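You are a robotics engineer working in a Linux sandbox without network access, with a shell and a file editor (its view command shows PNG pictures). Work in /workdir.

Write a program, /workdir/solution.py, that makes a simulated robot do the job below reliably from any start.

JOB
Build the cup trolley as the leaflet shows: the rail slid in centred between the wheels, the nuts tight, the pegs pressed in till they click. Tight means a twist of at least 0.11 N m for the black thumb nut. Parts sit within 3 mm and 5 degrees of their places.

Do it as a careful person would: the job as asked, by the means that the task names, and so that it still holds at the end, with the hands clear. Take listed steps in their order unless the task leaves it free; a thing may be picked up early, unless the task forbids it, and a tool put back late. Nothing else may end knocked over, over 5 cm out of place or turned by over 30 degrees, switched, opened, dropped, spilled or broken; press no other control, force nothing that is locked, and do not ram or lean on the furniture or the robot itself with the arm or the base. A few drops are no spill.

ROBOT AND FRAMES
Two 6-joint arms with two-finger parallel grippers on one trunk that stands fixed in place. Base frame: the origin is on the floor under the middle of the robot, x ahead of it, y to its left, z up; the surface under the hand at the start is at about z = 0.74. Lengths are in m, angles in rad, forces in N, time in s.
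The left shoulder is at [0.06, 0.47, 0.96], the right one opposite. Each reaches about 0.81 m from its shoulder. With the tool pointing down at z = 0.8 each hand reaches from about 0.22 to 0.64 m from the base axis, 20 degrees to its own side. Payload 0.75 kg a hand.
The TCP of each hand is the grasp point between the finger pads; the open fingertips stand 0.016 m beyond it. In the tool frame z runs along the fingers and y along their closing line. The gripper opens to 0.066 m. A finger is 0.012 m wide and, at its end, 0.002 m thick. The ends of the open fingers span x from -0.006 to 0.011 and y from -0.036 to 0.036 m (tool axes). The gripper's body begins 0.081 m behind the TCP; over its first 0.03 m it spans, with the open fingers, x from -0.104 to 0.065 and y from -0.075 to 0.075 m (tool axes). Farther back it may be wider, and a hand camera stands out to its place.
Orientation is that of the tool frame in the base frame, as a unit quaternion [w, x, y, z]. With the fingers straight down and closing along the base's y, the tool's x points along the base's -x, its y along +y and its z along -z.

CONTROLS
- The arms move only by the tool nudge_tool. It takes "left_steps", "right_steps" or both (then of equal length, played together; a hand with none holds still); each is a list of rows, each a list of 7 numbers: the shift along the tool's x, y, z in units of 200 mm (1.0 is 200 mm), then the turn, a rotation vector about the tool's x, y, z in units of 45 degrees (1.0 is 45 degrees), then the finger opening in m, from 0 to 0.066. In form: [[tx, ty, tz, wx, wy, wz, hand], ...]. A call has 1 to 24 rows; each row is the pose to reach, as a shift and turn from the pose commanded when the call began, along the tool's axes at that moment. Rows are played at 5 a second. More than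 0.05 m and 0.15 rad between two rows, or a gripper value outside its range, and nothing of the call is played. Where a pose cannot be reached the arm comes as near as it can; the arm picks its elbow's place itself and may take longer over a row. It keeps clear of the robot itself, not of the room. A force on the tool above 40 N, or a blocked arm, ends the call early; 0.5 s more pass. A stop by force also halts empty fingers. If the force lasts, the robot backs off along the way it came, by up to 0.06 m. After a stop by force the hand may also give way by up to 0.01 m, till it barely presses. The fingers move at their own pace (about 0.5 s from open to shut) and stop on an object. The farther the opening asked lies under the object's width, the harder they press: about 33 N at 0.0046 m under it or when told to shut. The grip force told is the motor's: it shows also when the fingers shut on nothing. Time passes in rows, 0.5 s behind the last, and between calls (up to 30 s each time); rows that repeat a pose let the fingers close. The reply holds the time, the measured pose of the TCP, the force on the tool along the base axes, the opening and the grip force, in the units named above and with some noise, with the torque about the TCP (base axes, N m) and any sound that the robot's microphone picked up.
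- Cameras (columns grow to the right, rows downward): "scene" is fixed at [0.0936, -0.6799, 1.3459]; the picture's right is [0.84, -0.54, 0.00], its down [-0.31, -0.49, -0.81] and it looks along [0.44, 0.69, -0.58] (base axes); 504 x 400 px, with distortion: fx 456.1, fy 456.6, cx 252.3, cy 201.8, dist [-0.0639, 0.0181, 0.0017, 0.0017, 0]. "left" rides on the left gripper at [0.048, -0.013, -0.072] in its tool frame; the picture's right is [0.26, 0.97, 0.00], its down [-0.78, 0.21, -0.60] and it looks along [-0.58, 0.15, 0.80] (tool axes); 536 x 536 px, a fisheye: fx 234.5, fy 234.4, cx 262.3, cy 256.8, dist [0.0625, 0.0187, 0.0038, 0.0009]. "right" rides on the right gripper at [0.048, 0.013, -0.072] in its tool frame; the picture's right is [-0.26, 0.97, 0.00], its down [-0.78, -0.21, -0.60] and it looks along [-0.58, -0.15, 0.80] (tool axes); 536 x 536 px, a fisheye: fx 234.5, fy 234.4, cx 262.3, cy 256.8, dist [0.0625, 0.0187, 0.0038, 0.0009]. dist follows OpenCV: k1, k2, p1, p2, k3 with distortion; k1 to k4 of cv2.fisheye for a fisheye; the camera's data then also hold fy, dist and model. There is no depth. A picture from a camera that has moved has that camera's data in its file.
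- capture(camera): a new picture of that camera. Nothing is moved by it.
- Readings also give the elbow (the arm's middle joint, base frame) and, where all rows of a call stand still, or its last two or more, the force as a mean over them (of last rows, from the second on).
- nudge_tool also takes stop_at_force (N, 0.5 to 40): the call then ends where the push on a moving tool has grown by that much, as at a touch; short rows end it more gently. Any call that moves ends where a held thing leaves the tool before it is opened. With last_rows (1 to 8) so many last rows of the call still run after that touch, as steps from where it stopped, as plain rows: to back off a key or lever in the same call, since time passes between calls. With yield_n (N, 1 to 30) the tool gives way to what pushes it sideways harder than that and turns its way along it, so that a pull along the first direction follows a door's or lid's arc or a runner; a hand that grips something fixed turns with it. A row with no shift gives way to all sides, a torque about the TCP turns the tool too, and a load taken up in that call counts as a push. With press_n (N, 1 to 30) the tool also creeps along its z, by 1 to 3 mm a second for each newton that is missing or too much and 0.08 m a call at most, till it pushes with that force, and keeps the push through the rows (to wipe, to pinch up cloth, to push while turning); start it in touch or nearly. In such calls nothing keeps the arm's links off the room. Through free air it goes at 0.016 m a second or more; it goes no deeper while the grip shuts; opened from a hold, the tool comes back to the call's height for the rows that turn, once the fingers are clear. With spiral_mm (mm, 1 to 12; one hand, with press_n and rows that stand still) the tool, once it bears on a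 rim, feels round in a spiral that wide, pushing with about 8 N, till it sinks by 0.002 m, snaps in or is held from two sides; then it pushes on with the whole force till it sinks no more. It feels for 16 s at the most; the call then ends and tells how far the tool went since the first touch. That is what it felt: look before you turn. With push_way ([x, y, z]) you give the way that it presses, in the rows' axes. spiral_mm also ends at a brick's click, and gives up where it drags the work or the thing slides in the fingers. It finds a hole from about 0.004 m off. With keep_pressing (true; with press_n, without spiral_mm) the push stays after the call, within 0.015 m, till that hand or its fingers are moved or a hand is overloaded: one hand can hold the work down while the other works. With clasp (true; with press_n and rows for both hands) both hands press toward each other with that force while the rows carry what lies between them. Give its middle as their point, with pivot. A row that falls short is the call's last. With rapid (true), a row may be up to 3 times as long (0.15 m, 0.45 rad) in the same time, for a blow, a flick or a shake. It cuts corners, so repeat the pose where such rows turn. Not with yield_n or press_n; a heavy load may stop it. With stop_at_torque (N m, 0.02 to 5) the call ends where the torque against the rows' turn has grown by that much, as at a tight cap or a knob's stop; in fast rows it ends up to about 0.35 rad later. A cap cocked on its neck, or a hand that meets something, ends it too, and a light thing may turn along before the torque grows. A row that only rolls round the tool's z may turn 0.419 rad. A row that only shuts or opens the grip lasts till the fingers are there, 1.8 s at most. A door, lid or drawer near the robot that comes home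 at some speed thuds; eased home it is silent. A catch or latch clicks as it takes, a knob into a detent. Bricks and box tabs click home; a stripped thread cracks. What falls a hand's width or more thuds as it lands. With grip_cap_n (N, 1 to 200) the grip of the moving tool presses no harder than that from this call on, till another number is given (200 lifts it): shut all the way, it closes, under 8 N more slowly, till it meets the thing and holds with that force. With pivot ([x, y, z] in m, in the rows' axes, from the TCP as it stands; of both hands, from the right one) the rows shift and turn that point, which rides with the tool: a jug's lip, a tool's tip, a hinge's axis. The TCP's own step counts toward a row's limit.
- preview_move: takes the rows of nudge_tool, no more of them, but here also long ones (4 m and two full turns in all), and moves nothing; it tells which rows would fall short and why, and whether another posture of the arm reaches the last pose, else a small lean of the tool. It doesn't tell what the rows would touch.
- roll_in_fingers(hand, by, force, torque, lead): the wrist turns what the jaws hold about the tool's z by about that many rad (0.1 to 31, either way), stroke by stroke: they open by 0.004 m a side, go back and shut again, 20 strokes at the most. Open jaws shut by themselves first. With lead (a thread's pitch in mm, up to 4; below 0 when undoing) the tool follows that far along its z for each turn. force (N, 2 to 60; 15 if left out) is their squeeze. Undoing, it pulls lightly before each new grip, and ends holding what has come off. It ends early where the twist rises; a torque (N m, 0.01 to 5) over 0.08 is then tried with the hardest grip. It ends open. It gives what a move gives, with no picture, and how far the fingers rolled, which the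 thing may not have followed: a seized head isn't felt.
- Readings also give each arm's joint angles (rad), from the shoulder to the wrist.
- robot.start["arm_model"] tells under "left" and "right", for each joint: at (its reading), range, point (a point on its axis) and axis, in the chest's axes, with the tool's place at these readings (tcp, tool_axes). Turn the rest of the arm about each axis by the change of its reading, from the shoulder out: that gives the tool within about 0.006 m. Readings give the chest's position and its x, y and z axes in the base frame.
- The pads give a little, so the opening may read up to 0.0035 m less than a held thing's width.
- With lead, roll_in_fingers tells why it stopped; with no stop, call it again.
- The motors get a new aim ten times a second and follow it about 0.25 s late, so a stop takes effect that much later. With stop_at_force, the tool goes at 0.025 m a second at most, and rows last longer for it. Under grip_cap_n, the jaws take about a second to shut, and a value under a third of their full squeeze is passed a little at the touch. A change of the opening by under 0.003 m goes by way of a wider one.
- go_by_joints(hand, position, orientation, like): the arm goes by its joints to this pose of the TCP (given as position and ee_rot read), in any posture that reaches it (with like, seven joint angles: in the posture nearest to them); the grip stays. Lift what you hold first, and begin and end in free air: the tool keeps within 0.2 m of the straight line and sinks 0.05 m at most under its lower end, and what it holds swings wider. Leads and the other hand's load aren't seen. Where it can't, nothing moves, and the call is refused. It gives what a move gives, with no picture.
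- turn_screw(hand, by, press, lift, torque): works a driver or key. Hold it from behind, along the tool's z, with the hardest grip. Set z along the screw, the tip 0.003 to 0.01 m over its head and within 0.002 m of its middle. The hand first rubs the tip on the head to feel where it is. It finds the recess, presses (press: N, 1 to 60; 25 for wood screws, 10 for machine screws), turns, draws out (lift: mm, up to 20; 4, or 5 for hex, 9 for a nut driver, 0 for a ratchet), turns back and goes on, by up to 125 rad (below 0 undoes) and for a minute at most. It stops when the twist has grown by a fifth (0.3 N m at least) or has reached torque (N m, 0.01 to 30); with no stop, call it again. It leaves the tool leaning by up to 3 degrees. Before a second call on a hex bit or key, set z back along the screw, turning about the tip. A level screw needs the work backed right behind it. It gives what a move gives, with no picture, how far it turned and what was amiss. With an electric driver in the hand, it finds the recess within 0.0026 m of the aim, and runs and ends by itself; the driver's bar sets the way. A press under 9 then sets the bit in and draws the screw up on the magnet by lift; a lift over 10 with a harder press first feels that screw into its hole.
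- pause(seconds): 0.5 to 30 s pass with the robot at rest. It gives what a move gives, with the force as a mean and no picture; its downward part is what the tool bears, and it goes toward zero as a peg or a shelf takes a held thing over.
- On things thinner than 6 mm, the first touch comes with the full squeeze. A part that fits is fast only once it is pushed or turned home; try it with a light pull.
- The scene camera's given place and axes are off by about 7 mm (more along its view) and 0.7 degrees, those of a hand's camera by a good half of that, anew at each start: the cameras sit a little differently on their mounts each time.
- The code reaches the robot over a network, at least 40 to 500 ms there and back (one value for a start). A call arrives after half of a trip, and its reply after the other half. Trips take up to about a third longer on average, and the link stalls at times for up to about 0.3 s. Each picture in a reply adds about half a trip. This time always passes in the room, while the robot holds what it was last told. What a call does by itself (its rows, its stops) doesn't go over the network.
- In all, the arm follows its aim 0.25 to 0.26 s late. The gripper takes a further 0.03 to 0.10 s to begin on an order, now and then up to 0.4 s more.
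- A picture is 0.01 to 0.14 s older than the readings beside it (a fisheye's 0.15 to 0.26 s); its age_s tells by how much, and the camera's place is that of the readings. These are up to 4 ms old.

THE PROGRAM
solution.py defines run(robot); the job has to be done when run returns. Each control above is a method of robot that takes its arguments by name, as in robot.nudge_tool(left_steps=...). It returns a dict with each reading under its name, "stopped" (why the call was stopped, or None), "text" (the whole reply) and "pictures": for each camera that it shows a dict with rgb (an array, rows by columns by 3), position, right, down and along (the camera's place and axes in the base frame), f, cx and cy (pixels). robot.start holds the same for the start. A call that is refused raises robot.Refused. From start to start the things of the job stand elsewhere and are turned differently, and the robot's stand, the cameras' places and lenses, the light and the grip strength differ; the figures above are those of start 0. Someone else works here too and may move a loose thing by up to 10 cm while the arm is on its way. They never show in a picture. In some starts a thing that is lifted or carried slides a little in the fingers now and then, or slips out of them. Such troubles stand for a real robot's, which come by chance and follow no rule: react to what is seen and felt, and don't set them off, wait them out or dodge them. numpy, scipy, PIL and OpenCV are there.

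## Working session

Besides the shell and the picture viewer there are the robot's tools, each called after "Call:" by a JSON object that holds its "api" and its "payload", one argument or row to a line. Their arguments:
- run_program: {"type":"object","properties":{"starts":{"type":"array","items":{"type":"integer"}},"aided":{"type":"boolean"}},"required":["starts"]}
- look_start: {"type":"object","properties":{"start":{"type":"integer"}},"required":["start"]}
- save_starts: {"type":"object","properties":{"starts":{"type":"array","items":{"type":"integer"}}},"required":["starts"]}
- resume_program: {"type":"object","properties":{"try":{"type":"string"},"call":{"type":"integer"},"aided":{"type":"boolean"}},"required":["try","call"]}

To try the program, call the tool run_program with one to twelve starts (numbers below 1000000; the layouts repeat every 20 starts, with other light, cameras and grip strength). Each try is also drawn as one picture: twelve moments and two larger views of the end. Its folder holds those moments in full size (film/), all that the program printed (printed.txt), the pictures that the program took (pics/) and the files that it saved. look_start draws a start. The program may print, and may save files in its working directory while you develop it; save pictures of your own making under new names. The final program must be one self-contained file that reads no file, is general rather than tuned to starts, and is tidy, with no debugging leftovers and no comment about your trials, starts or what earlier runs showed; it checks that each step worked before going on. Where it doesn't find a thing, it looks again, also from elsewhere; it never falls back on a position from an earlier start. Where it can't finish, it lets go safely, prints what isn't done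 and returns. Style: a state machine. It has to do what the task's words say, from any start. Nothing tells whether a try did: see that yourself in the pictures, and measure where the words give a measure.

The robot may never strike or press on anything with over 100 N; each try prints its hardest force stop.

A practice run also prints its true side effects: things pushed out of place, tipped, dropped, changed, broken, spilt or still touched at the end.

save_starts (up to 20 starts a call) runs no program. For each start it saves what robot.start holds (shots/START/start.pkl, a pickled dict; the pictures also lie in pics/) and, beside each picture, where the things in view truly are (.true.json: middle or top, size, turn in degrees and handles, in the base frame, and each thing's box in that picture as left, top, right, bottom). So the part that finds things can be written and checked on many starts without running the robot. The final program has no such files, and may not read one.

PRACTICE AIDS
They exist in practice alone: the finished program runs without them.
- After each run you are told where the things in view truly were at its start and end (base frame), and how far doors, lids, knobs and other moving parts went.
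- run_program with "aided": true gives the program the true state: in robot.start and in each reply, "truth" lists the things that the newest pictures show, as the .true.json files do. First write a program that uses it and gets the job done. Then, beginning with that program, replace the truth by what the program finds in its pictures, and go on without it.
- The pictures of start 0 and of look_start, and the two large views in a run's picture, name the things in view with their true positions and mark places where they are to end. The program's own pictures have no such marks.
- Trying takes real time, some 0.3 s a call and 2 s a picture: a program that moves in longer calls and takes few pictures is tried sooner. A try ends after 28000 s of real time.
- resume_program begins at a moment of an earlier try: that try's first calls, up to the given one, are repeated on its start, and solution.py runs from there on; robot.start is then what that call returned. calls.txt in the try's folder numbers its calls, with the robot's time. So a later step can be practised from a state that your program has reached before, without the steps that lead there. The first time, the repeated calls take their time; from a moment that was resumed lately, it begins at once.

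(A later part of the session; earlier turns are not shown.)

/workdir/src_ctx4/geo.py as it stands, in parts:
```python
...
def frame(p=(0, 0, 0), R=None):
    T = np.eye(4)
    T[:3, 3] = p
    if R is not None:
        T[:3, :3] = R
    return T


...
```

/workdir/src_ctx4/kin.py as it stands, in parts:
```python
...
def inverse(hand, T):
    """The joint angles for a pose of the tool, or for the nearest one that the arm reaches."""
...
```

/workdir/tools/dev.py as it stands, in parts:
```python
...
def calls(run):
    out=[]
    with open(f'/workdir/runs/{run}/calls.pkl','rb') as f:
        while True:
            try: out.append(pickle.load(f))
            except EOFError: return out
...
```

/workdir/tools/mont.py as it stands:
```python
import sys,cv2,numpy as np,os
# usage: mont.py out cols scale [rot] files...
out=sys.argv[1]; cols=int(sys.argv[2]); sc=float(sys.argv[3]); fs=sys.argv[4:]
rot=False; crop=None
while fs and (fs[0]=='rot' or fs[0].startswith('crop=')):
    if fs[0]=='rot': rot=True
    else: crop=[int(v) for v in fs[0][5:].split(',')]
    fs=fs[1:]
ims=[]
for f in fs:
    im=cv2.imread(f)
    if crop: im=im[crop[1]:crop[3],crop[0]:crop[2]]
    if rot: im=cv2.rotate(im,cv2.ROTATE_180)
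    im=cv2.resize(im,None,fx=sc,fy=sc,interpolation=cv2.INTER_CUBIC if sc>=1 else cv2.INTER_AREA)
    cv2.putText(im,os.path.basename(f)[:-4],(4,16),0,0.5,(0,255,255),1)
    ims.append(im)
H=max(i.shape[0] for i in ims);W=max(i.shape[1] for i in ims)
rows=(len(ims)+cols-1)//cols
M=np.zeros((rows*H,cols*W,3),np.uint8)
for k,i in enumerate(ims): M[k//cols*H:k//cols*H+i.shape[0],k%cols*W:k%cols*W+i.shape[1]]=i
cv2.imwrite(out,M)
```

Call:
{"api": "run_program", "payload": {
  "starts": [20,21,22,23,24,25],
  "aided": true
}}

```text
start 20: the program ran to its end; ended at 1089 s after 511 calls; force stops 0; side effects: none; picture: runs/024_start20/film.png
truly, at the start (base frame, m): black axle plate middle [0.455, 0.02, 0.768], turned -63.0 degrees; aluminium spacer middle [0.573, -0.302, 0.744], turned 63.0 degrees; white rail wheel middle [0.477, -0.13, 0.748], turned -95.0 degrees; aluminium spacer middle [0.345, -0.047, 0.744], turned -141.0 degrees; white rail wheel middle [0.624, -0.092, 0.748], turned -89.0 degrees; aluminium spacer middle [0.31, -0.085, 0.744], turned -102.0 degrees; white rail wheel middle [0.591, -0.217, 0.748], turned -59.0 degrees; aluminium spacer middle [0.536, -0.095, 0.744], turned -109.0 degrees; white rail wheel middle [0.504, -0.19, 0.748], turned -113.0 degrees; slotted aluminium rail middle [0.328, -0.228, 0.75], turned -78.0 degrees; blue trolley deck middle [0.58, 0.231, 0.752], turned -102.0 degrees; cork cup pad middle [0.581, 0.055, 0.748], turned 52.0 degrees; black thumb nut middle [0.435, 0.347, 0.747], turned -118.0 degrees; black thumb nut middle [0.442, 0.263, 0.747], turned 164.0 degrees; black thumb nut middle [0.475, 0.184, 0.747], turned -32.0 degrees; black thumb nut middle [0.354, 0.077, 0.747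], turned -83.0 degrees
truly, at the end (base frame, m): black axle plate middle [0.339, 0.06, 0.768], turned -68.0 degrees; aluminium spacer middle [0.573, -0.302, 0.744], turned 63.0 degrees; aluminium spacer middle [0.294, 0.102, 0.756], turned -117.0 degrees; white rail wheel middle [0.624, -0.092, 0.748], turned -89.0 degrees; aluminium spacer middle [0.434, 0.137, 0.744], turned -105.0 degrees; white rail wheel middle [0.591, -0.217, 0.748], turned -59.0 degrees; aluminium spacer middle [0.536, -0.095, 0.744], turned -109.0 degrees; slotted aluminium rail middle [0.328, -0.228, 0.75], turned -78.0 degrees; blue trolley deck middle [0.58, 0.231, 0.752], turned -102.0 degrees; cork cup pad middle [0.581, 0.055, 0.748], turned 52.0 degrees; black thumb nut middle [0.435, 0.347, 0.747], turned -118.0 degrees; black thumb nut middle [0.442, 0.263, 0.747], turned 164.0 degrees; black thumb nut middle [0.475, 0.184, 0.747], turned -32.0 degrees; black thumb nut middle [0.495, 0.297, 0.747], turned -38.0 degrees; yellow cup peg middle [0.365, 0.257, 0.774], turned -70.0 degrees; yellow cup peg middle [0.376, 0.227, 0.774], turned -70.0 degrees
recover ['spacers', 'spacers', 'spacers', 'survey', 'survey'] cpu 225 wall 1327

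start 21: the program ran to its end; ended at 284 s after 122 calls; force stops 4, the hardest at 40 N; side effects: cc base is still touched; picture: runs/024_start21/film.png
truly, at the start (base frame, m): black axle plate middle [0.55, -0.051, 0.768], turned 23.0 degrees; aluminium spacer middle [0.593, -0.157, 0.744], turned 112.0 degrees; white rail wheel middle [0.515, -0.209, 0.748], turned -87.0 degrees; aluminium spacer middle [0.377, -0.039, 0.744], turned 55.0 degrees; white rail wheel middle [0.544, -0.261, 0.748], turned -90.0 degrees; aluminium spacer middle [0.482, -0.376, 0.744], turned 120.0 degrees; white rail wheel middle [0.596, -0.331, 0.748], turned 67.0 degrees; aluminium spacer middle [0.502, -0.155, 0.744], turned -37.0 degrees; white rail wheel middle [0.601, -0.215, 0.748], turned -77.0 degrees; slotted aluminium rail middle [0.378, -0.294, 0.75], turned -122.0 degrees; blue trolley deck middle [0.56, 0.205, 0.752], turned -101.0 degrees; cork cup pad middle [0.398, 0.036, 0.748], turned -115.0 degrees; black thumb nut middle [0.442, 0.206, 0.747], turned -103.0 degrees; black thumb nut middle [0.548, 0.058, 0.747], turned -70.0 degrees; black thumb nut middle [0.326, 0.059, 0.747], turned -54.0 degrees; black thumb nut middle [0.493, 0.088, 0.747], turned -76.0 degrees
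truly, at the end (base frame, m): black axle plate middle [0.514, -0.053, 0.777], turned 26.0 degrees; aluminium spacer middle [0.593, -0.157, 0.744], turned 112.0 degrees; aluminium spacer middle [0.398, -0.142, 0.744], turned 40.0 degrees; white rail wheel middle [0.596, -0.331, 0.748], turned 67.0 degrees; white rail wheel middle [0.601, -0.215, 0.748], turned -77.0 degrees; slotted aluminium rail middle [0.378, -0.294, 0.75], turned -122.0 degrees; blue trolley deck middle [0.56, 0.205, 0.752], turned -101.0 degrees; cork cup pad middle [0.478, -0.301, 0.748], turned -145.0 degrees; black thumb nut middle [0.442, 0.206, 0.747], turned -103.0 degrees; black thumb nut middle [0.548, 0.058, 0.747], turned -70.0 degrees; black thumb nut middle [0.439, 0.118, 0.747], turned -38.0 degrees; yellow cup peg middle [0.375, 0.237, 0.774], turned -89.0 degrees; yellow cup peg middle [0.375, 0.205, 0.774], turned -89.0 degrees; yellow cup peg middle [0.376, 0.173, 0.774], turned -89.0 degrees; cracked chamber middle [0.352, 0.505, 0.764], turned -90.0 degrees; chrome chamber top middle [0.357, 0.415, 0.747], turned -90.0 degrees
recover ['clear', 'set_plate', 'recover', 'recover', 'set_plate'] cpu 66 wall 348

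start 22: the program ran to its end; ended at 1405 s after 876 calls; force stops 0; side effects: none; picture: runs/024_start22/film.png
truly, at the start (base frame, m): black axle plate middle [0.512, -0.041, 0.768], turned -88.0 degrees; aluminium spacer middle [0.412, -0.061, 0.744], turned -152.0 degrees; white rail wheel middle [0.608, -0.068, 0.748], turned -85.0 degrees; aluminium spacer middle [0.519, -0.298, 0.744], turned 60.0 degrees; white rail wheel middle [0.623, -0.129, 0.748], turned -69.0 degrees; aluminium spacer middle [0.386, -0.1, 0.744], turned -79.0 degrees; white rail wheel middle [0.535, -0.229, 0.748], turned -57.0 degrees; aluminium spacer middle [0.662, -0.301, 0.744], turned 94.0 degrees; white rail wheel middle [0.61, -0.224, 0.748], turned -67.0 degrees; slotted aluminium rail middle [0.365, -0.273, 0.75], turned -60.0 degrees; blue trolley deck middle [0.564, 0.225, 0.752], turned 64.0 degrees; cork cup pad middle [0.364, 0.303, 0.748], turned -83.0 degrees; black thumb nut middle [0.432, 0.249, 0.747], turned -102.0 degrees; black thumb nut middle [0.375, 0.096, 0.747], turned -66.0 degrees; black thumb nut middle [0.449, 0.163, 0.747], turned -71.0 degrees; black thumb nut middle [0.452, 0.07, 0.747], turned -70.0 degrees
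truly, at the end (base frame, m): black axle plate middle [0.31, 0.069, 0.768], turned -87.0 degrees; aluminium spacer middle [0.287, 0.012, 0.756], turned -130.0 degrees; white rail wheel middle [0.339, 0.014, 0.769], turned 104.0 degrees; white rail wheel middle [0.287, 0.012, 0.769], turned 167.0 degrees; aluminium spacer middle [0.339, 0.014, 0.756], turned 137.0 degrees; slotted aluminium rail middle [0.31, 0.068, 0.768], turned -87.0 degrees; blue trolley deck middle [0.31, 0.069, 0.79], turned 93.0 degrees; cork cup pad middle [0.311, 0.069, 0.799], turned -110.0 degrees; black thumb nut middle [0.287, 0.012, 0.797], turned -49.0 degrees; black thumb nut middle [0.282, 0.123, 0.797], turned 40.0 degrees; black thumb nut middle [0.333, 0.126, 0.797], turned 21.0 degrees; black thumb nut middle [0.338, 0.014, 0.797], turned 19.0 degrees; yellow cup peg middle [0.329, 0.106, 0.81], turned -161.0 degrees; yellow cup peg middle [0.269, 0.067, 0.81], turned 6.0 degrees; yellow cup peg middle [0.332, 0.035, 0.811], turned 176.0 degrees; cracked chamber middle [0.352, 0.555, 0.764], turned -90.0 degrees
done [] cpu 71 wall 2382

start 23: the program ran to its end; ended at 326 s after 152 calls; force stops 5, the hardest at 40 N; side effects: cc base is still touched; picture: runs/024_start23/film.png
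truly, at the start (base frame, m): black axle plate middle [0.494, 0.004, 0.768], turned -86.0 degrees; aluminium spacer middle [0.453, -0.111, 0.744], turned 146.0 degrees; white rail wheel middle [0.46, -0.163, 0.748], turned -81.0 degrees; aluminium spacer middle [0.378, -0.321, 0.744], turned -46.0 degrees; white rail wheel middle [0.479, -0.235, 0.748], turned -84.0 degrees; aluminium spacer middle [0.343, -0.227, 0.744], turned 129.0 degrees; white rail wheel middle [0.449, -0.324, 0.748], turned -118.0 degrees; aluminium spacer middle [0.362, 0.028, 0.744], turned -19.0 degrees; white rail wheel middle [0.543, -0.227, 0.748], turned -125.0 degrees; slotted aluminium rail middle [0.389, -0.15, 0.75], turned -93.0 degrees; blue trolley deck middle [0.517, 0.272, 0.752], turned 164.0 degrees; cork cup pad middle [0.267, -0.142, 0.748], turned 49.0 degrees; black thumb nut middle [0.404, 0.236, 0.747], turned -77.0 degrees; black thumb nut middle [0.291, 0.096, 0.747], turned -125.0 degrees; black thumb nut middle [0.299, 0.149, 0.747], turned -129.0 degrees; black thumb nut middle [0.434, 0.118, 0.747], turned -33.0 degrees
truly, at the end (base frame, m): black axle plate middle [0.505, -0.062, 0.782], turned -85.0 degrees; aluminium spacer middle [0.448, -0.11, 0.744], turned 146.0 degrees; white rail wheel middle [0.46, -0.163, 0.748], turned -81.0 degrees; aluminium spacer middle [0.378, -0.321, 0.744], turned -46.0 degrees; white rail wheel middle [0.479, -0.235, 0.748], turned -84.0 degrees; aluminium spacer middle [0.343, -0.227, 0.744], turned 129.0 degrees; white rail wheel middle [0.449, -0.324, 0.748], turned -118.0 degrees; aluminium spacer middle [0.431, 0.183, 0.744], turned 18.0 degrees; white rail wheel middle [0.543, -0.227, 0.748], turned -125.0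 degrees; slotted aluminium rail middle [0.389, -0.15, 0.75], turned -93.0 degrees; blue trolley deck middle [0.517, 0.272, 0.752], turned 164.0 degrees; cork cup pad middle [0.267, -0.142, 0.748], turned 49.0 degrees; black thumb nut middle [0.404, 0.236, 0.747], turned -77.0 degrees; black thumb nut middle [0.273, 0.24, 0.747], turned -111.0 degrees; black thumb nut middle [0.299, 0.149, 0.747], turned -129.0 degrees; black thumb nut middle [0.434, 0.118, 0.747], turned -33.0 degrees
recover ['set_plate', 'recover', 'set_plate', 'set_plate', 'set_plate'] cpu 72 wall 412

start 24: the program ran to its end; ended at 611 s after 317 calls; force stops 4, the hardest at 52 N; side effects: none; picture: runs/024_start24/film.png
truly, at the start (base frame, m): black axle plate middle [0.531, -0.06, 0.768], turned -173.0 degrees; aluminium spacer middle [0.469, -0.407, 0.744], turned -45.0 degrees; white rail wheel middle [0.488, -0.21, 0.748], turned -118.0 degrees; aluminium spacer middle [0.431, -0.209, 0.744], turned 119.0 degrees; white rail wheel middle [0.566, -0.162, 0.748], turned -89.0 degrees; aluminium spacer middle [0.634, -0.404, 0.744], turned 176.0 degrees; white rail wheel middle [0.556, -0.322, 0.748], turned -66.0 degrees; aluminium spacer middle [0.622, -0.242, 0.744], turned 137.0 degrees; white rail wheel middle [0.623, -0.172, 0.748], turned -112.0 degrees; slotted aluminium rail middle [0.332, -0.289, 0.75], turned -119.0 degrees; blue trolley deck middle [0.557, 0.162, 0.752], turned 83.0 degrees; cork cup pad middle [0.303, -0.025, 0.748], turned -113.0 degrees; black thumb nut middle [0.402, 0.178, 0.747], turned -71.0 degrees; black thumb nut middle [0.391, 0.076, 0.747], turned -73.0 degrees; black thumb nut middle [0.44, 0.105, 0.747],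 turned -101.0 degrees; black thumb nut middle [0.474, 0.04, 0.747], turned -168.0 degrees
truly, at the end (base frame, m): black axle plate middle [0.294, -0.03, 0.768], turned -162.0 degrees; white rail wheel middle [0.488, -0.21, 0.748], turned -118.0 degrees; white rail wheel middle [0.566, -0.162, 0.748], turned -89.0 degrees; aluminium spacer middle [0.304, -0.171, 0.749], turned -38.0 degrees; white rail wheel middle [0.556, -0.322, 0.748], turned -66.0 degrees; aluminium spacer middle [0.233, -0.023, 0.756], turned 112.0 degrees; white rail wheel middle [0.623, -0.172, 0.748], turned -112.0 degrees; slotted aluminium rail middle [0.348, -0.304, 0.75], turned -123.0 degrees; blue trolley deck middle [0.557, 0.162, 0.752], turned 83.0 degrees; cork cup pad middle [0.455, -0.299, 0.748], turned -143.0 degrees; black thumb nut middle [0.474, 0.04, 0.747], turned -168.0 degrees; yellow cup peg middle [0.304, 0.153, 0.774], turned -93.0 degrees; yellow cup peg middle [0.302, 0.121, 0.774], turned -93.0 degrees; yellow cup peg middle [0.301, 0.09, 0.774], turned -93.0 degrees; cracked chamber middle [0.352, 0.505, 0.764], turned -90.0 degrees; chrome chamber top middle [0.357, 0.415, 0.747], turned -90.0 degrees
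recover ['spacers', 'survey', 'spacers', 'spacers', 'recover'] cpu 82 wall 791

start 25: the program ran to its end; ended at 1284 s after 557 calls; force stops 0; side effects: cc deck is still touched; picture: runs/024_start25/film.png
truly, at the start (base frame, m): black axle plate middle [0.501, -0.038, 0.768], turned -48.0 degrees; aluminium spacer middle [0.343, -0.065, 0.744], turned 129.0 degrees; white rail wheel middle [0.493, -0.17, 0.748], turned -98.0 degrees; aluminium spacer middle [0.398, -0.217, 0.744], turned 9.0 degrees; white rail wheel middle [0.412, -0.272, 0.748], turned -146.0 degrees; aluminium spacer middle [0.371, 0.046, 0.744], turned 126.0 degrees; white rail wheel middle [0.566, -0.31, 0.748], turned -53.0 degrees; aluminium spacer middle [0.268, -0.076, 0.744], turned 115.0 degrees; white rail wheel middle [0.552, -0.22, 0.748], turned -83.0 degrees; slotted aluminium rail middle [0.313, -0.252, 0.75], turned -80.0 degrees; blue trolley deck middle [0.533, 0.235, 0.752], turned -106.0 degrees; cork cup pad middle [0.275, 0.215, 0.748], turned -168.0 degrees; black thumb nut middle [0.407, 0.294, 0.747], turned -125.0 degrees; black thumb nut middle [0.409, 0.225, 0.747], turned -89.0 degrees; black thumb nut middle [0.298, 0.025, 0.747], turned -89.0 degrees; black thumb nut middle [0.435, 0.11, 0.747], turned -122.0 degrees
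truly, at the end (base frame, m): black axle plate middle [0.315, -0.013, 0.768], turned -33.0 degrees; aluminium spacer middle [0.349, -0.065, 0.756], turned 133.0 degrees; white rail wheel middle [0.349, -0.065, 0.769], turned -109.0 degrees; white rail wheel middle [0.282, 0.039, 0.769], turned -24.0 degrees; white rail wheel middle [0.376, -0.021, 0.769], turned 120.0 degrees; slotted aluminium rail middle [0.317, -0.013, 0.768], turned -32.0 degrees; blue trolley deck middle [0.261, -0.048, 0.799], turned 146.0 degrees; cork cup pad middle [0.275, 0.215, 0.748], turned -168.0 degrees; black thumb nut middle [0.407, 0.294, 0.747], turned -125.0 degrees; black thumb nut middle [0.409, 0.225, 0.747], turned -89.0 degrees; black thumb nut middle [0.358, 0.16, 0.747], turned -74.0 degrees; black thumb nut middle [0.435, 0.11, 0.747], turned -122.0 degrees; yellow cup peg middle [0.279, 0.144, 0.774], turned -85.0 degrees; yellow cup peg middle [0.282, 0.112, 0.774], turned -84.0 degrees; yellow cup peg middle [0.285, 0.081, 0.774], turned -85.0 degrees; new clear chamber middle [0.452, 0.38, 0.764], turned -90.0 degrees
recover ['wheels', 'deck', 'survey', 'survey', 'survey'] cpu 174 wall 2200
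```

```bash
cd /workdir; cut -c1-170 runs/024_start20/log.txt | grep -v "^  T" | head -120
```

```text
== 20 clear t 29
 take nut [358.1  78.1] left cost 0.0 tilt 0 head 353
 L22 l nut 0.99 [0.7 0.3 0. ]
 L25 l nut 0.81 [ 0.3 -0.2  0. ]
 L31 l nut 0.97 [-0.6  0.3 -0. ]
== 31 clear t 68
== 31 set_plate t 68
 take plate [460.3  20.8] left cost 0.3 tilt 0 head 51
 L33 l plate 0.81 [-0.4  0.5 -0. ]
 L36 l plate 0.85 [-0.  -0.1 -0.1]
 L42 l plate 0.78 [ 0.2  0.6 -1. ]
== 42 set_plate t 87
== 42 spacers t 87
 take spacer [350.5 -46.7] left cost 3.4 tilt 10 head 346
 L44 l spacer 0.81 [ 0.3 -0.   0. ]
 L49 l spacer 0.65 [-0.3 -1.2  0. ]
 L52 l plate 0.85 [ 0.3 -0.3  0. ] held 0.71 [ 1.  -0.2 -1.9 -0.  -0.   0. ] w15.8
 L57 l plate 0.85 [-0.1  0.   0. ] held 0.80 [ 0.2 -0.  -0.4 -0.  -0.   0. ] w15.8
 L62 l plate 0.85 [-0.1 -0.  -0. ] held 0.74 [ 0.2 -0.  -0.2 -0.  -0.   0. ] w15.8
   sunk 1.1 [ 0.1 -0.1]
   sunk 3.6 [-1.3  1. ]
   down [-0.6  0.3 -1.2]
 L70 l plate 0.82 [-0.5  0.1  0.3]
   seat 0.56 20
 L75 l plate 0.87 [-0.5 -0.1  0.4]
   seat 0.65 20
 L80 l plate 0.87 [-0.1 -0.   0.2]
   seat 0.67 20
 L85 l plate 0.86 [ 0.1  0.  -0.2]
   seat 0.63 20
 L90 l plate 0.85 [ 0.1 -0.1  0.1]
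   seat 0.66 21
 L95 l plate 0.85 [-0.  -0.1  0.1]
   seat 0.63 20
spacers: the spacer isn't on its seat
== 99 recover t 181
== 100 survey t 183
missing ['spacer']
missing ['spacer']
== 154 clear t 309
== 154 set_plate t 309
== 154 spacers t 309
 take spacer [316.6 -85.4] left cost 4.3 tilt 10 head 365
 L156 l spacer 0.83 [0.1 0.2 0. ]
 L160 l spacer 0.63 [0.2 0.1 0. ]
 L163 l plate 0.87 [ 0.5 -0.1 -0.2] held 0.83 [ 0.2 -0.1 -0.2 -0.  -0.   0. ] w15.6
 L168 l plate 0.86 [-0.1  0.  -0. ] held 0.83 [-0.  0.  0. -0. -0.  0.] w15.6
 L170 l plate 0.84 [ 0.  -0.1  0.1] held 0.84 [ 0.1 -0.  -0.1 -0.  -0.   0. ] w15.6
   sunk 4.2 [-0.8  0.8]
   down [ 0.4 -0.4  5.8]
 L179 l plate 0.85 [-0.1  0.  -0. ]
   seat 0.68 23
 L183 l plate 0.85 [-0.1 -0.1  0.1] held 0.84 [-0.5 -0.2  0.8 -0.  -0.   0. ] w15.5
   sunk 3.7 [-0.4  0.5]
   down [ 0.1 -0.6  6.6]
 L192 l plate 0.87 [ 0.1 -0.1  0. ]
   seat 0.75 21
 L196 l plate 0.82 [-0.4  0.2  0.2] held 0.83 [ 0.8 -0.1  0.5 -0.  -0.   0. ] w15.8
   sunk 3.4 [-0.8  0.4]
   down [ 0.  -0.2  6.3]
 L202 l plate 0.86 [-0.  0.  0.]
   seat 0.78 21
 L206 l plate 0.85 [-0.  -0.2  0. ] held 0.87 [-1.  -0.2  1.   0.   0.  -0. ] w15.6
   sunk 0.5 [-0.  -1.1]
   sunk 4.0 [-2.  -0.1]
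   down [-0.2 -1.2  5.1]
 L216 l plate 0.86 [-1.  -0.   0.6]
   seat 0.83 21
 L220 l plate 0.86 [-0.3 -0.2  0.4] held 0.45 [-0.1 -0.3  0.6 -0.   0.   0. ] w15.5
   sunk 3.1 [-0.5 -0.2]
   down [ 0.3 -0.9  4.4]
 L227 l plate 0.88 [ 0.1 -0.3  0.1]
   seat 0.69 21
 L231 l plate 0.84 [-0.5 -0.1  0.4] held 0.83 [-0.6 -0.2 -0.2  0.  -0.  -0. ] w15.5
   sunk 1.0 [ 0.1 -0.6]
   sunk 3.2 [-1.   1.5]
   down [0.1 0.2 5.7]
 L241 l plate 0.88 [-0.8  0.5 -0.2]
   seat 0.80 21
spacers: the spacer isn't on its seat
== 243 recover t 482
 L249 l spacer 0.87 [-2.2 -0.5 -0.1]
== 249 survey t 493
missing ['spacer']
missing ['spacer']
== 303 clear t 621
== 303 set_plate t 621
== 303 spacers t 621
 take spacer [440.2 138.6] left cost 2.6 tilt 0 head 356
 L305 l spacer 0.83 [-0.1  0.1  0. ]
 L310 l spacer 0.60 [ 0.5  0.  -0. ]
 L313 l plate 0.80 [ 0.4  0.1 -0.1] held 0.82 [ 0.6 -0.2 -0.9 -0.   0.   0. ] w16.0
 L318 l plate 0.81 [0.1 0.2 0.1] held 0.85 [ 0.  -0.1 -0.1 -0.   0.   0. ] w16.0
 L320 l plate 0.83 [-0.1 -0.2 -0. ] held 0.83 [-0.  0. -0. -0.  0. -0.] w16.0
 L324 l plate 0.83 [ 0.  -0.   0.1] held 0.63 [ 0.1  0.1 -0.1  0.  -0.  -0. ] w16.0
   sunk 0.3 [ 1. -1.]
   sunk 2.6 [ 0.4 -0.7]
   down [ 0.4 -1.5  6.4]
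 L334 l plate 0.81 [ 0.4 -0.8  0.2]
   seat 0.63 22
 L338 l plate 0.85 [-0.1 -0.2  0.4] held 0.78 [ 2.  -0.4 -0.3 -0.   0.   0. ] w15.6
 L342 l plate 0.83 [-0.1  0.   0. ] held 0.62 [-0.1  0.   0.6  0.   0.   0. ] w15.6
   sunk 0.2 [ 0.9 -0.9]
   sunk 6.2 [-0.9  1. ]
   down [-0.  -0.2  5.7]
 L348 l plate 0.84 [-0.3  0.1 -0.3]
   seat 0.66 21
 L352 l plate 0.82 [-0.1 -0.1  0.4] held 0.69 [-0.1 -0.3 -0.4 -0.   0.   0. ] w15.8
   sunk 4.4 [-0.4  0.8]
   down [ 0.2 -0.1  6.7]
 L361 l plate 0.82 [-0.1 -0.1 -0.1]
   seat 0.62 17
 L365 l plate 0.84 [ 0.8 -1.2  0.7] held 0.49 [ 0.1 -0.4 -0.1  0.  -0.   0. ] w16.4
   sunk -2.3 [ 0.6 -0.4]
   sunk 5.6 [-1.3  1.2]
   down [-0.6  0.3  1.2]
 L372 l plate 0.82 [ 0.  -0.8  0.1]
   seat 0.60 21
 L376 l plate 0.82 [-0.2  0.5 -0.1] held 0.76 [ 1.5 -0.3  0.4 -0.   0.   0. ] w15.5
   sunk 1.1 [-0.1 -0.1]
```

```bash
cd /workdir; for s in 21 23; do echo ---- $s; cut -c1-200 runs/024_start$s/log.txt | grep -v "^  T" | head -60; done
```

```text
---- 21
== 20 clear t 30
 take nut [326.8  60.9] left cost 0.0 tilt 0 head 357
 L22 l nut 1.00 [ 0.7 -0.4  0. ]
 L25 l nut 0.81 [-0.  -0.8  0. ]
 L31 l nut 0.91 [ 0.5 -0.3  0. ]
== 31 clear t 71
 take spacer [379.3 -37.4] right cost 0.0 tilt 0 head 6
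 L34 r spacer 0.85 [ 0.1  0.2 -0. ]
 L38 r spacer 0.86 [1.2 0.1 0. ]
 L44 r spacer 0.81 [ 0.  -0.3 -0. ]
== 44 clear t 99
 take pad [399.2  37.8] left cost 0.1 tilt 0 head 367
 L47 l pad 0.00 [ -5.8 -10.1   0. ]
clear: the pad isn't where it was
== 47 recover t 109
== 48 survey t 112
== 66 clear t 146
 take pad [407.3 -25. ] right cost 0.3 tilt 0 head -7
 L69 r pad 0.92 [-0.1  0.1  0. ]
 L73 r pad 0.76 [ 1.5 -0.5  0.1]
 L79 r pad 0.90 [ 1.2 -0.3  0.2]
== 79 clear t 189
== 79 set_plate t 189
 take plate [552.8 -48.9] right cost 2.8 tilt 10 head -82
 L81 r plate 0.87 [-0.2 -0.1  0.1]
 L84 r plate 0.84 [0.7 0.8 0.1]
STOPPED 86 stopped in row 5 (right hand): the force on the tool passed its limit at 40 N (the readings are from after the stop); the commanded pose is now the measured one
set_plate: the arm was stopped on its way
== 86 recover t 202
STOPPED 88 stopped in row 6 (right hand): the force on the tool passed its limit at 40 N (the readings are from after the stop); the commanded pose is now the measured one
recover: the arm was stopped on its way
== 88 recover t 206
STOPPED 90 stopped in row 5 (right hand): the force on the tool passed its limit at 40 N (the readings are from after the stop); the commanded pose is now the measured one
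recover: the arm was stopped on its way
== 90 recover t 210
 L96 r plate 0.87 [ 0.9  0.1 -0.3]
== 96 survey t 220
== 114 clear t 252
== 114 set_plate t 252
 take plate [540.2 -42. ] right cost 2.1 tilt 0 head -83
 L117 r plate 0.82 [-0.4 -0.2  0.1]
 L120 r plate 0.83 [0.5 0.1 0.1]
STOPPED 121 stopped in row 8 (right hand): the arm was blocked; the commanded pose is now the measured one
STOPPED 122 stopped in row 6 (right hand): the force on the tool passed its limit at 40 N (the readings are from after the stop); the commanded pose is now the measured one
set_plate: the arm was stopped on its way
== 122 recover t 284
---- 23
== 20 clear t 29
 take nut [297.7  94.6] left cost 0.0 tilt 0 head 358
 L22 l nut 1.00 [ 0.9 -0.3 -0. ]
 L25 l nut 0.86 [ 0.3 -0.5  0. ]
 L31 l nut 0.94 [ 1.4 -1.7  0. ]
== 31 clear t 67
 take spacer [369.3  26.2] left cost 0.0 tilt 0 head 355
 L33 l spacer 0.85 [-0.   0.1  0. ]
 L38 l spacer 0.52 [ 3.  -0.9  0. ]
 L44 l spacer 0.87 [0.2 0.7 0. ]
== 44 clear t 89
== 44 set_plate t 89
 take plate [501.2   1.3] right cost 2.3 tilt 18 head -18
 L47 r plate 0.86 [-0.1 -0.5 -0.1]
 L50 r plate 0.82 [ 0.2 -0.8 -0. ]
STOPPED 51 stopped in row 9 (right hand): the arm was blocked; the commanded pose is now the measured one
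STOPPED 52 stopped in row 6 (right hand): the force on the tool passed its limit at 40 N (the readings are from after the stop); the commanded pose is now the measured one
set_plate: the arm was stopped on its way
== 52 recover t 106
STOPPED 54 stopped in row 6 (right hand): the force on the tool passed its limit at 40 N (the readings are from after the stop); the commanded pose is now the measured one
recover: the arm was stopped on its way
== 54 recover t 110
 L60 r plate 0.84 [ 1.  -0.2 -0.6]
== 60 survey t 120
== 78 clear t 152
== 78 set_plate t 152
 take plate [543.1 -61. ] right cost 1.5 tilt 10 head 299
 L81 r plate 0.86 [-0.2 -0.4  0.2]
 L84 r plate 0.86 [-0.2 -0.  -0.1]
STOPPED 86 stopped in row 4 (right hand): the force on the tool passed its limit at 40 N (the readings are from after the stop); the commanded pose is now the measured one
set_plate: the arm was stopped on its way
== 86 recover t 181
 L92 r plate 0.82 [-0.2 -0.2  0.3]
== 92 survey t 191
== 110 clear t 222
== 110 set_plate t 222
 take plate [540.8 -62.2] right cost 1.4 tilt 10 head 300
 L113 r plate 0.84 [-0.2 -0.3  0.1]
 L117 r plate 0.87 [-0.4 -0.8 -0.2]
STOPPED 119 stopped in row 5 (right hand): the force on the tool passed its limit at 40 N (the readings are from after the stop); the commanded pose is now the measured one
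set_plate: the arm was stopped on its way
== 119 recover t 253
 L125 r plate 0.82 [ 1.1 -1.6 -1. ]
== 125 survey t 264
== 143 clear t 295
== 143 set_plate t 295
 take plate [543.9 -65.7] right cost 1.4 tilt 10 head 300
 L146 r plate 0.84 [-0.2 -0.3  0.1]
 L150 r plate 0.87 [-0.1  0.  -0.1]
STOPPED 152 stopped in row 4 (right hand): the force on the tool passed its limit at 40 N (the readings are from after the stop); the commanded pose is now the measured one
set_plate: the arm was stopped on its way
== 152 recover t 326
```

```bash
cd /workdir; for s in 24 25; do echo ---- $s; cut -c1-170 runs/024_start$s/log.txt | grep -v "^  T" | grep -v "^ L[0-9]* . [a-z]* 0.[6-9][0-9] \[[-0. 1-9]*\]\( held 0.[5-9].*\)\?$" | head -150; done
```

```text
---- 24
== 20 clear t 30
 take pad [309.6 -25.6] right cost 0.0 tilt 0 head -1
== 34 clear t 77
== 34 set_plate t 77
 take plate [538.3 -59.9] right cost 1.2 tilt 0 head -99
== 48 set_plate t 105
== 48 spacers t 105
 take spacer [ 438.4 -209.8] right cost 3.2 tilt 0 head -5
   sunk 4.2 [-0.1 -0.3]
   down [1.2 2.2 4.8]
   seat 0.80 14
== 79 spacers t 152
 take spacer [ 476.8 -409. ] right cost 3.5 tilt 10 head 7
   sunk 0.5 [-0.1 -0.2]
   sunk 8.7 [-2.7 -2.4]
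   down [-1.  -0.4  1.9]
   seat 0.80 12
== 112 spacers t 208
 take spacer [ 629.6 -242.6] right cost 4.4 tilt 10 head -7
   sunk 4.1 [ 0.4 -1. ]
   down [ 0.2 -0.7 -0.8]
   seat 0.90 12
== 135 spacers t 247
 take spacer [ 641.3 -405.1] right cost 13.7 tilt 37 head 294
 L140 r spacer 0.47 [ 0.3 -4.4 -0. ]
   sunk 24.2 [10.7 -0.9]
   down [17.7  2.3 -2.4]
   seat 0.22 28
   seat 0.28 29
   seat 0.28 29
   seat 0.22 29
   seat 0.49 33
   seat 0.17 14
REFUSED nudge_tool row 11 steps farther than a row can; nothing moved
spacers: a move was refused (row 11 steps farther than a row can; nothing moved)
== 208 recover t 367
== 209 survey t 370
STOPPED 212 stopped in row 3 (right hand): the force on the tool passed its limit at 52 N (the readings are from after the stop); the commanded pose is now the measured o
survey: the arm was stopped on its way
== 212 recover t 373
== 213 survey t 374
== 231 clear t 412
== 231 set_plate t 412
== 231 spacers t 412
 take spacer [376.1 -85.4] right cost 2.7 tilt 0 head 39
 L239 r spacer 0.00 [0. 0. 0.]
 L242 r plate 1.00 [0.6 1.1 0.2] held 0.00 [0. 0. 0. 0. 0. 0.] w0.0
spacers: the spacer isn't properly in the fingers
== 242 recover t 448
== 244 survey t 452
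missing ['rail']
== 279 clear t 532
== 279 set_plate t 532
== 279 spacers t 532
 take spacer [376.4 -87.3] right cost 2.7 tilt 0 head 25
STOPPED 283 stopped in row 6 (right hand): the force on the tool passed its limit at 44 N (the readings are from after the stop); the commanded pose is now the measured o
STOPPED 284 stopped in row 3 (right hand): the force on the tool passed its limit at 41 N (the readings are from after the stop); the commanded pose is now the measured o
 L287 r spacer 0.37 [-0.7  1.4 -0.1]
 L290 r plate 0.81 [ 0.5  1.4 -0.7] held 0.40 [-0.1  0.   0.  -0.   0.  -0. ] w15.4
 L295 r plate 0.64 [-9.3 -7.1 -3.3] held 0.39 [-0.9  0.3  0.7 -0.   0.  -0. ] w15.4
 L300 r plate 0.78 [-9.2 -6.6  0.9] held 0.36 [ 0.1  0.7 -0.3 -0.  -0.  -0. ] w15.4
 L306 r plate 0.72 [ 1.7  2.5 -0.6] held 0.34 [ 0.5  0.2 -0.5  0.  -0.  -0. ] w15.4
 L311 r plate 0.77 [ 5.5 10.7 -3.6] held 0.29 [0. 0. 0. 0. 0. 0.] w15.4
spacers: the spacer isn't properly in the fingers
== 311 recover t 600
STOPPED 314 stopped in row 8 (right hand): the force on the tool passed its limit at 42 N (the readings are from after the stop); the commanded pose is now the measured o
 L317 r spacer 0.38 [0.2 2.  0. ]
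recover: the spacer isn't where it was put
== 317 recover t 611
---- 25
== 20 clear t 36
 take spacer [345.2 -64.9] right cost 0.0 tilt 0 head 5
== 32 clear t 86
 take nut [299.2  25.5] left cost 0.0 tilt 0 head 362
== 45 clear t 117
== 45 set_plate t 117
 take plate [503.3 -38.1] right cost 0.8 tilt 10 head 333
== 57 set_plate t 145
== 57 spacers t 145
 take spacer [270.2 -77.1] right cost 2.6 tilt 0 head -2
 L62 r spacer 0.50 [ 1.9  0.8 -0. ]
 L65 r plate 0.81 [-0.1 -0.1 -0.1] held 0.43 [ 0.2  0.   0.1  0.  -0.  -0. ] w17.0
 L70 r plate 0.83 [ 0.   0.3 -0.1] held 0.41 [ 0.  -0.  -0.1  0.   0.  -0. ] w17.0
 L73 r plate 0.85 [ 0.2  0.3 -0. ] held 0.41 [ 0.7  0.1 -1.3  0.   0.  -0. ] w16.9
   sunk 4.8 [-0.4 -0. ]
   down [-0.9  0.6 -1.8]
   seat 0.69 13
== 82 spacers t 191
 take spacer [373.3  45.6] left cost 2.6 tilt 0 head 354
   sunk 0.3 [ 0.9 -0. ]
   sunk 1.7 [-0.5  0.8]
   sunk 1.3 [0.8 1.7]
   sunk 1.0 [0.3 0.3]
   sunk 7.1 [0.6 1.5]
   down [0.4 0.6 0.8]
   seat 0.78 12
== 119 spacers t 275
 take spacer [ 397.9 -342.2] right cost 2.6 tilt 0 head -6
   sunk -0.1 [0.9 1.7]
   sunk 9.2 [-2.2 -3.3]
   down [-0.4 -1.8 -1. ]
   seat 0.84 13
== 149 spacers t 338
 take spacer [ 401.1 -218.2] right cost 2.6 tilt 0 head -6
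   sunk 5.0 [-1.1 -1.1]
   down [-0.9 -0.7  0.2]
   seat 0.74 13
== 179 spacers t 393
== 179 wheels t 393
 take wheel [ 415.8 -272.7] right cost 0.0 tilt 0 head 1
 L181 r wheel 0.00 [-12. -12.  -0.]
wheels: the wheel isn't where it was
== 181 recover t 399
== 182 survey t 402
== 199 clear t 438
== 199 set_plate t 438
== 199 spacers t 438
== 199 wheels t 438
 take wheel [ 496.9 -171. ] right cost 0.0 tilt 0 head -4
 L206 r wheel 0.55 [ 1.7 -0.5  0.1]
   sunk 4.9 [-0.9 -0.5]
   down [-1.1 -0.7 -1.6]
   seat 0.87 21
== 231 wheels t 512
 take wheel [ 570.5 -311.8] right cost 0.0 tilt 0 head -2
 L237 r wheel 0.55 [ 1.3 -1.3 -0. ]
   sunk 8.7 [-2.3 -0.9]
   down [-1.9 -0.7 -0.3]
   seat 0.81 21
== 256 wheels t 561
 take wheel [ 376.2 -317.9] right cost 0.0 tilt 0 head 4
 L261 r wheel 0.56 [ 0.2 -0.  -0. ]
   sunk 5.4 [-2.1 -1.3]
   down [-1.7 -0.9  0.3]
   seat 0.88 21
== 284 wheels t 613
 take wheel [ 556.1 -221. ] right cost 0.0 tilt 0 head 3
 L290 r wheel 0.57 [3.1 0.8 0.1]
   sunk 6.0 [-1.4 -1.2]
   down [0.8 0.8 1.4]
   seat 0.89 21
== 309 wheels t 660
== 309 rail t 660
 take rail [ 316.6 -251.8] right cost 1.2 tilt 0 head 59
 L317 r plate 0.56 [ 0.3  0.4 -0. ] held 0.79 [-0.1  0.  -0.3 -0.  -1.8 -0.2] w19.6 T plate[343,-42,28]y-41t0 rail[489,-173,42]y-41t1 deck[533,235,12]y-106t0
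   pair [-10.4  10.1] [ 12.2 -20.5   1.9  -4.  -16.4 -48.1]
   pair [-10.6  10.6] [ 13.2 -20.    3.5  -0.5 -13.8 -44.5]
   pair [-9.3  6.1] [ 12.3 -19.2   0.4  11.3   2.3 -53.2]
   pair [ 0.1 -0.4] [0.9 0.6 4.9 9.  8.5 7.9]
   pair [-1.2  1. ] [ 2.6 -1.5  2.1 23.5 28.3  6.2]
== 372 centre_rail t 781
   rail 0.79 -43.2
   rail 0.73 -0.8
== 381 deck t 798
 take deck [535.4 236.2] left cost 0.3 tilt 0 head 41
 L390 l held 0.79 [ 0.1  0.2 -0.1  0.1  0.   0.2] w39.1 T plate[312,-13,28]y-35t0 rail[312,-13,28]y-35t0 deck[532,236,49]y-106t1
STOPPED 392 stopped in row 13 (left hand): the held thing left the tool; the commanded pose is now the measured one
deck: the arm was stopped on its way
== 392 recover t 830
== 394 survey t 834
missing ['deck']
missing ['deck']
missing ['deck']
survey: can't find the deck
== 449 recover t 977
== 449 survey t 977
missing ['deck']
missing ['deck']
missing ['deck']
survey: can't find the deck
== 503 recover t 1130
== 503 survey t 1130
missing ['deck']
missing ['deck']
missing ['deck']
survey: can't find the deck
== 557 recover t 1284
```

```bash
cd /workdir; python - <<'EOF'
import sys; sys.path.insert(0,'/workdir/tools')
from dbg import *
for run,rng in (('024_start21',range(82,92)),('024_start23',range(48,56))):
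    C=calls(run)
    for n in rng:
        name,kw,r=C[n]
        if name=='capture': continue
        h='right'; rows=np.array(kw.get(h+'_steps',[[0]*7]))
        w,x,y,z=r[h+'_ee_rot']; q=inverse(h,frame(r[h+'_position'],Rotation.from_quat([x,y,z,w]).as_matrix()))
        print(n,name,len(rows),(rows[-1]*[200,200,200,45,45,45,1000]),np.array(r[h+'_position'])*1e3,r[h+'_wrist_force'],r[h+'_moment'],r[h+'_grip_width'],q/DEG,(r['stopped'] or '')[:30])
EOF
python tools/mont.py /tmp/a.png 3 1 runs/024_start20/o_70.png runs/024_start20/o_179.png runs/024_start21/o_84.png; python tools/mont.py /tmp/a.png 3 0.6 runs/024_start20/o_70.png runs/024_start20/o_179.png runs/024_start21/o_84.png
```

```text
82 nudge_tool 8 [ 6.8 -0.5 37.9 -0.4 -0.1  0.1 27.7] [511.5 -99.2 774.6] [-11.3, -11.4, -0.3] [0.09, -0.2, 0.02] 0.0278 [ 42.7  61.6  43.7 -10.2  74.5  89.1] 
83 nudge_tool 2 [0. 0. 0. 0. 0. 0. 0.] [512.  -98.3 775.2] [8.4, 7.2, 3.3] [-0.27, 0.32, -0.07] 0.0096 [ 42.8  61.6  43.6 -10.2  74.4  89.2] 
85 nudge_tool 9 [-10.5   4.6 -56.8  -1.4  -0.    0.1   0. ] [ 505.7 -103.9  787.5] [20.1, 18.5, -12.6] [-0.39, 0.29, -0.05] 0.0096 [42.7 61.3 41.7 -9.8 79.5 88.1] 
86 nudge_tool 24 [172.3 -55.3  -7.4 -10.    2.  -66.    0. ] [ 493.3 -109.2  791.7] [-12.6, -11.4, -2.6] [0.08, -0.14, 0.11] 0.0096 [43.2 61.3 41.1 -9.7 84.1 85.5] stopped in row 5 (right hand):
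87 nudge_tool 7 [ -4.7  -3.7 -29.4   0.    0.    0.    0. ] [ 490.8 -112.6  807.4] [-6.5, -5.7, -8.3] [0.0, 0.05, 0.0] 0.0096 [43.1 61.2 38.4 -9.7 88.7 85.3] 
88 nudge_tool 12 [ 7.2 19.2  2.2 -7.4 -0.8  2.   0. ] [ 490.9 -105.3  811.4] [-8.9, -8.1, -4.4] [-0.19, 0.05, 0.02] 0.0096 [43.7 59.8 40.2 -9.9 86.2 86.8] stopped in row 6 (right hand):
89 nudge_tool 7 [ -4.9  -3.4 -29.4   0.    0.    0.    0. ] [ 484.2 -111.9  814.6] [5.7, 5.5, -9.2] [-0.24, 0.08, 0.02] 0.0096 [43.6 59.3 40.7 -9.7 88.6 86.1] 
90 nudge_tool 11 [ 6.4 20.  20.7 -7.  -0.4  1.3  0. ] [ 482.  -111.9  809.7] [-2.3, -1.6, -3.1] [-0.08, -0.02, 0.0] 0.0096 [43.8 58.8 42.7 -9.7 87.  86.9] stopped in row 5 (right hand):
91 nudge_tool 7 [ -4.7  -4.6 -29.3   0.    0.    0.    0. ] [ 481.8 -112.2  835.3] [0.5, 1.2, -5.0] [-0.15, 0.13, 0.02] 0.0096 [43.7 57.8 39.8 -9.6 91.4 85.8] 
48 nudge_tool 8 [12.4  0.1 36.4  0.1 -0.2  0.  27.7] [525.2 -50.7 771.9] [-1.2, -1.8, -1.4] [0.22, -0.13, 0.0] 0.0282 [43.6 58.4 52.  -6.1 52.8 19.3] 
49 nudge_tool 2 [0. 0. 0. 0. 0. 0. 0.] [525.  -50.6 771.9] [-2.3, -1.3, 0.2] [0.29, -0.13, 0.01] 0.0093 [43.6 58.4 51.8 -6.1 53.  19.2] 
51 nudge_tool 9 [-20.    0.9 -52.1  -0.2  -1.1  -0.    0. ] [516.  -57.5 775.5] [0.9, 1.4, -0.4] [-0.02, 0.1, -0.02] 0.0093 [43.7 58.1 51.1 -5.8 57.8 19. ] stopped in row 9 (right hand):
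52 nudge_tool 19 [118.1 118.  -67.1  -6.1  -3.2 -15.6   0. ] [499.2 -67.  779.4] [-13.0, -12.3, -2.5] [0.02, -0.17, 0.02] 0.0094 [44.2 57.  51.8 -5.5 63.2 18.2] stopped in row 6 (right hand):
53 nudge_tool 7 [ -4.9  -1.2 -29.6   0.    0.    0.    0. ] [497.1 -70.3 787.5] [7.8, 7.3, -7.4] [-0.24, -0.17, 0.03] 0.0098 [44.1 56.9 50.2 -5.3 66.8 17.9] 
54 nudge_tool 12 [-12.   11.8  -1.3  -2.5  -8.5   0.3   0. ] [492.2 -74.5 782.7] [-9.0, -8.4, -3.2] [0.08, -0.2, -0.02] 0.0097 [44.2 56.8 51.4 -5.5 67.  18.1] stopped in row 6 (right hand):
55 nudge_tool 7 [ -3.3  -1.8 -29.7   0.    0.    0.    0. ] [490.7 -76.5 800.4] [11.0, 10.1, -5.7] [-0.37, 0.02, -0.04] 0.0098 [44.1 55.7 50.  -5.3 70.7 17.5] 
```

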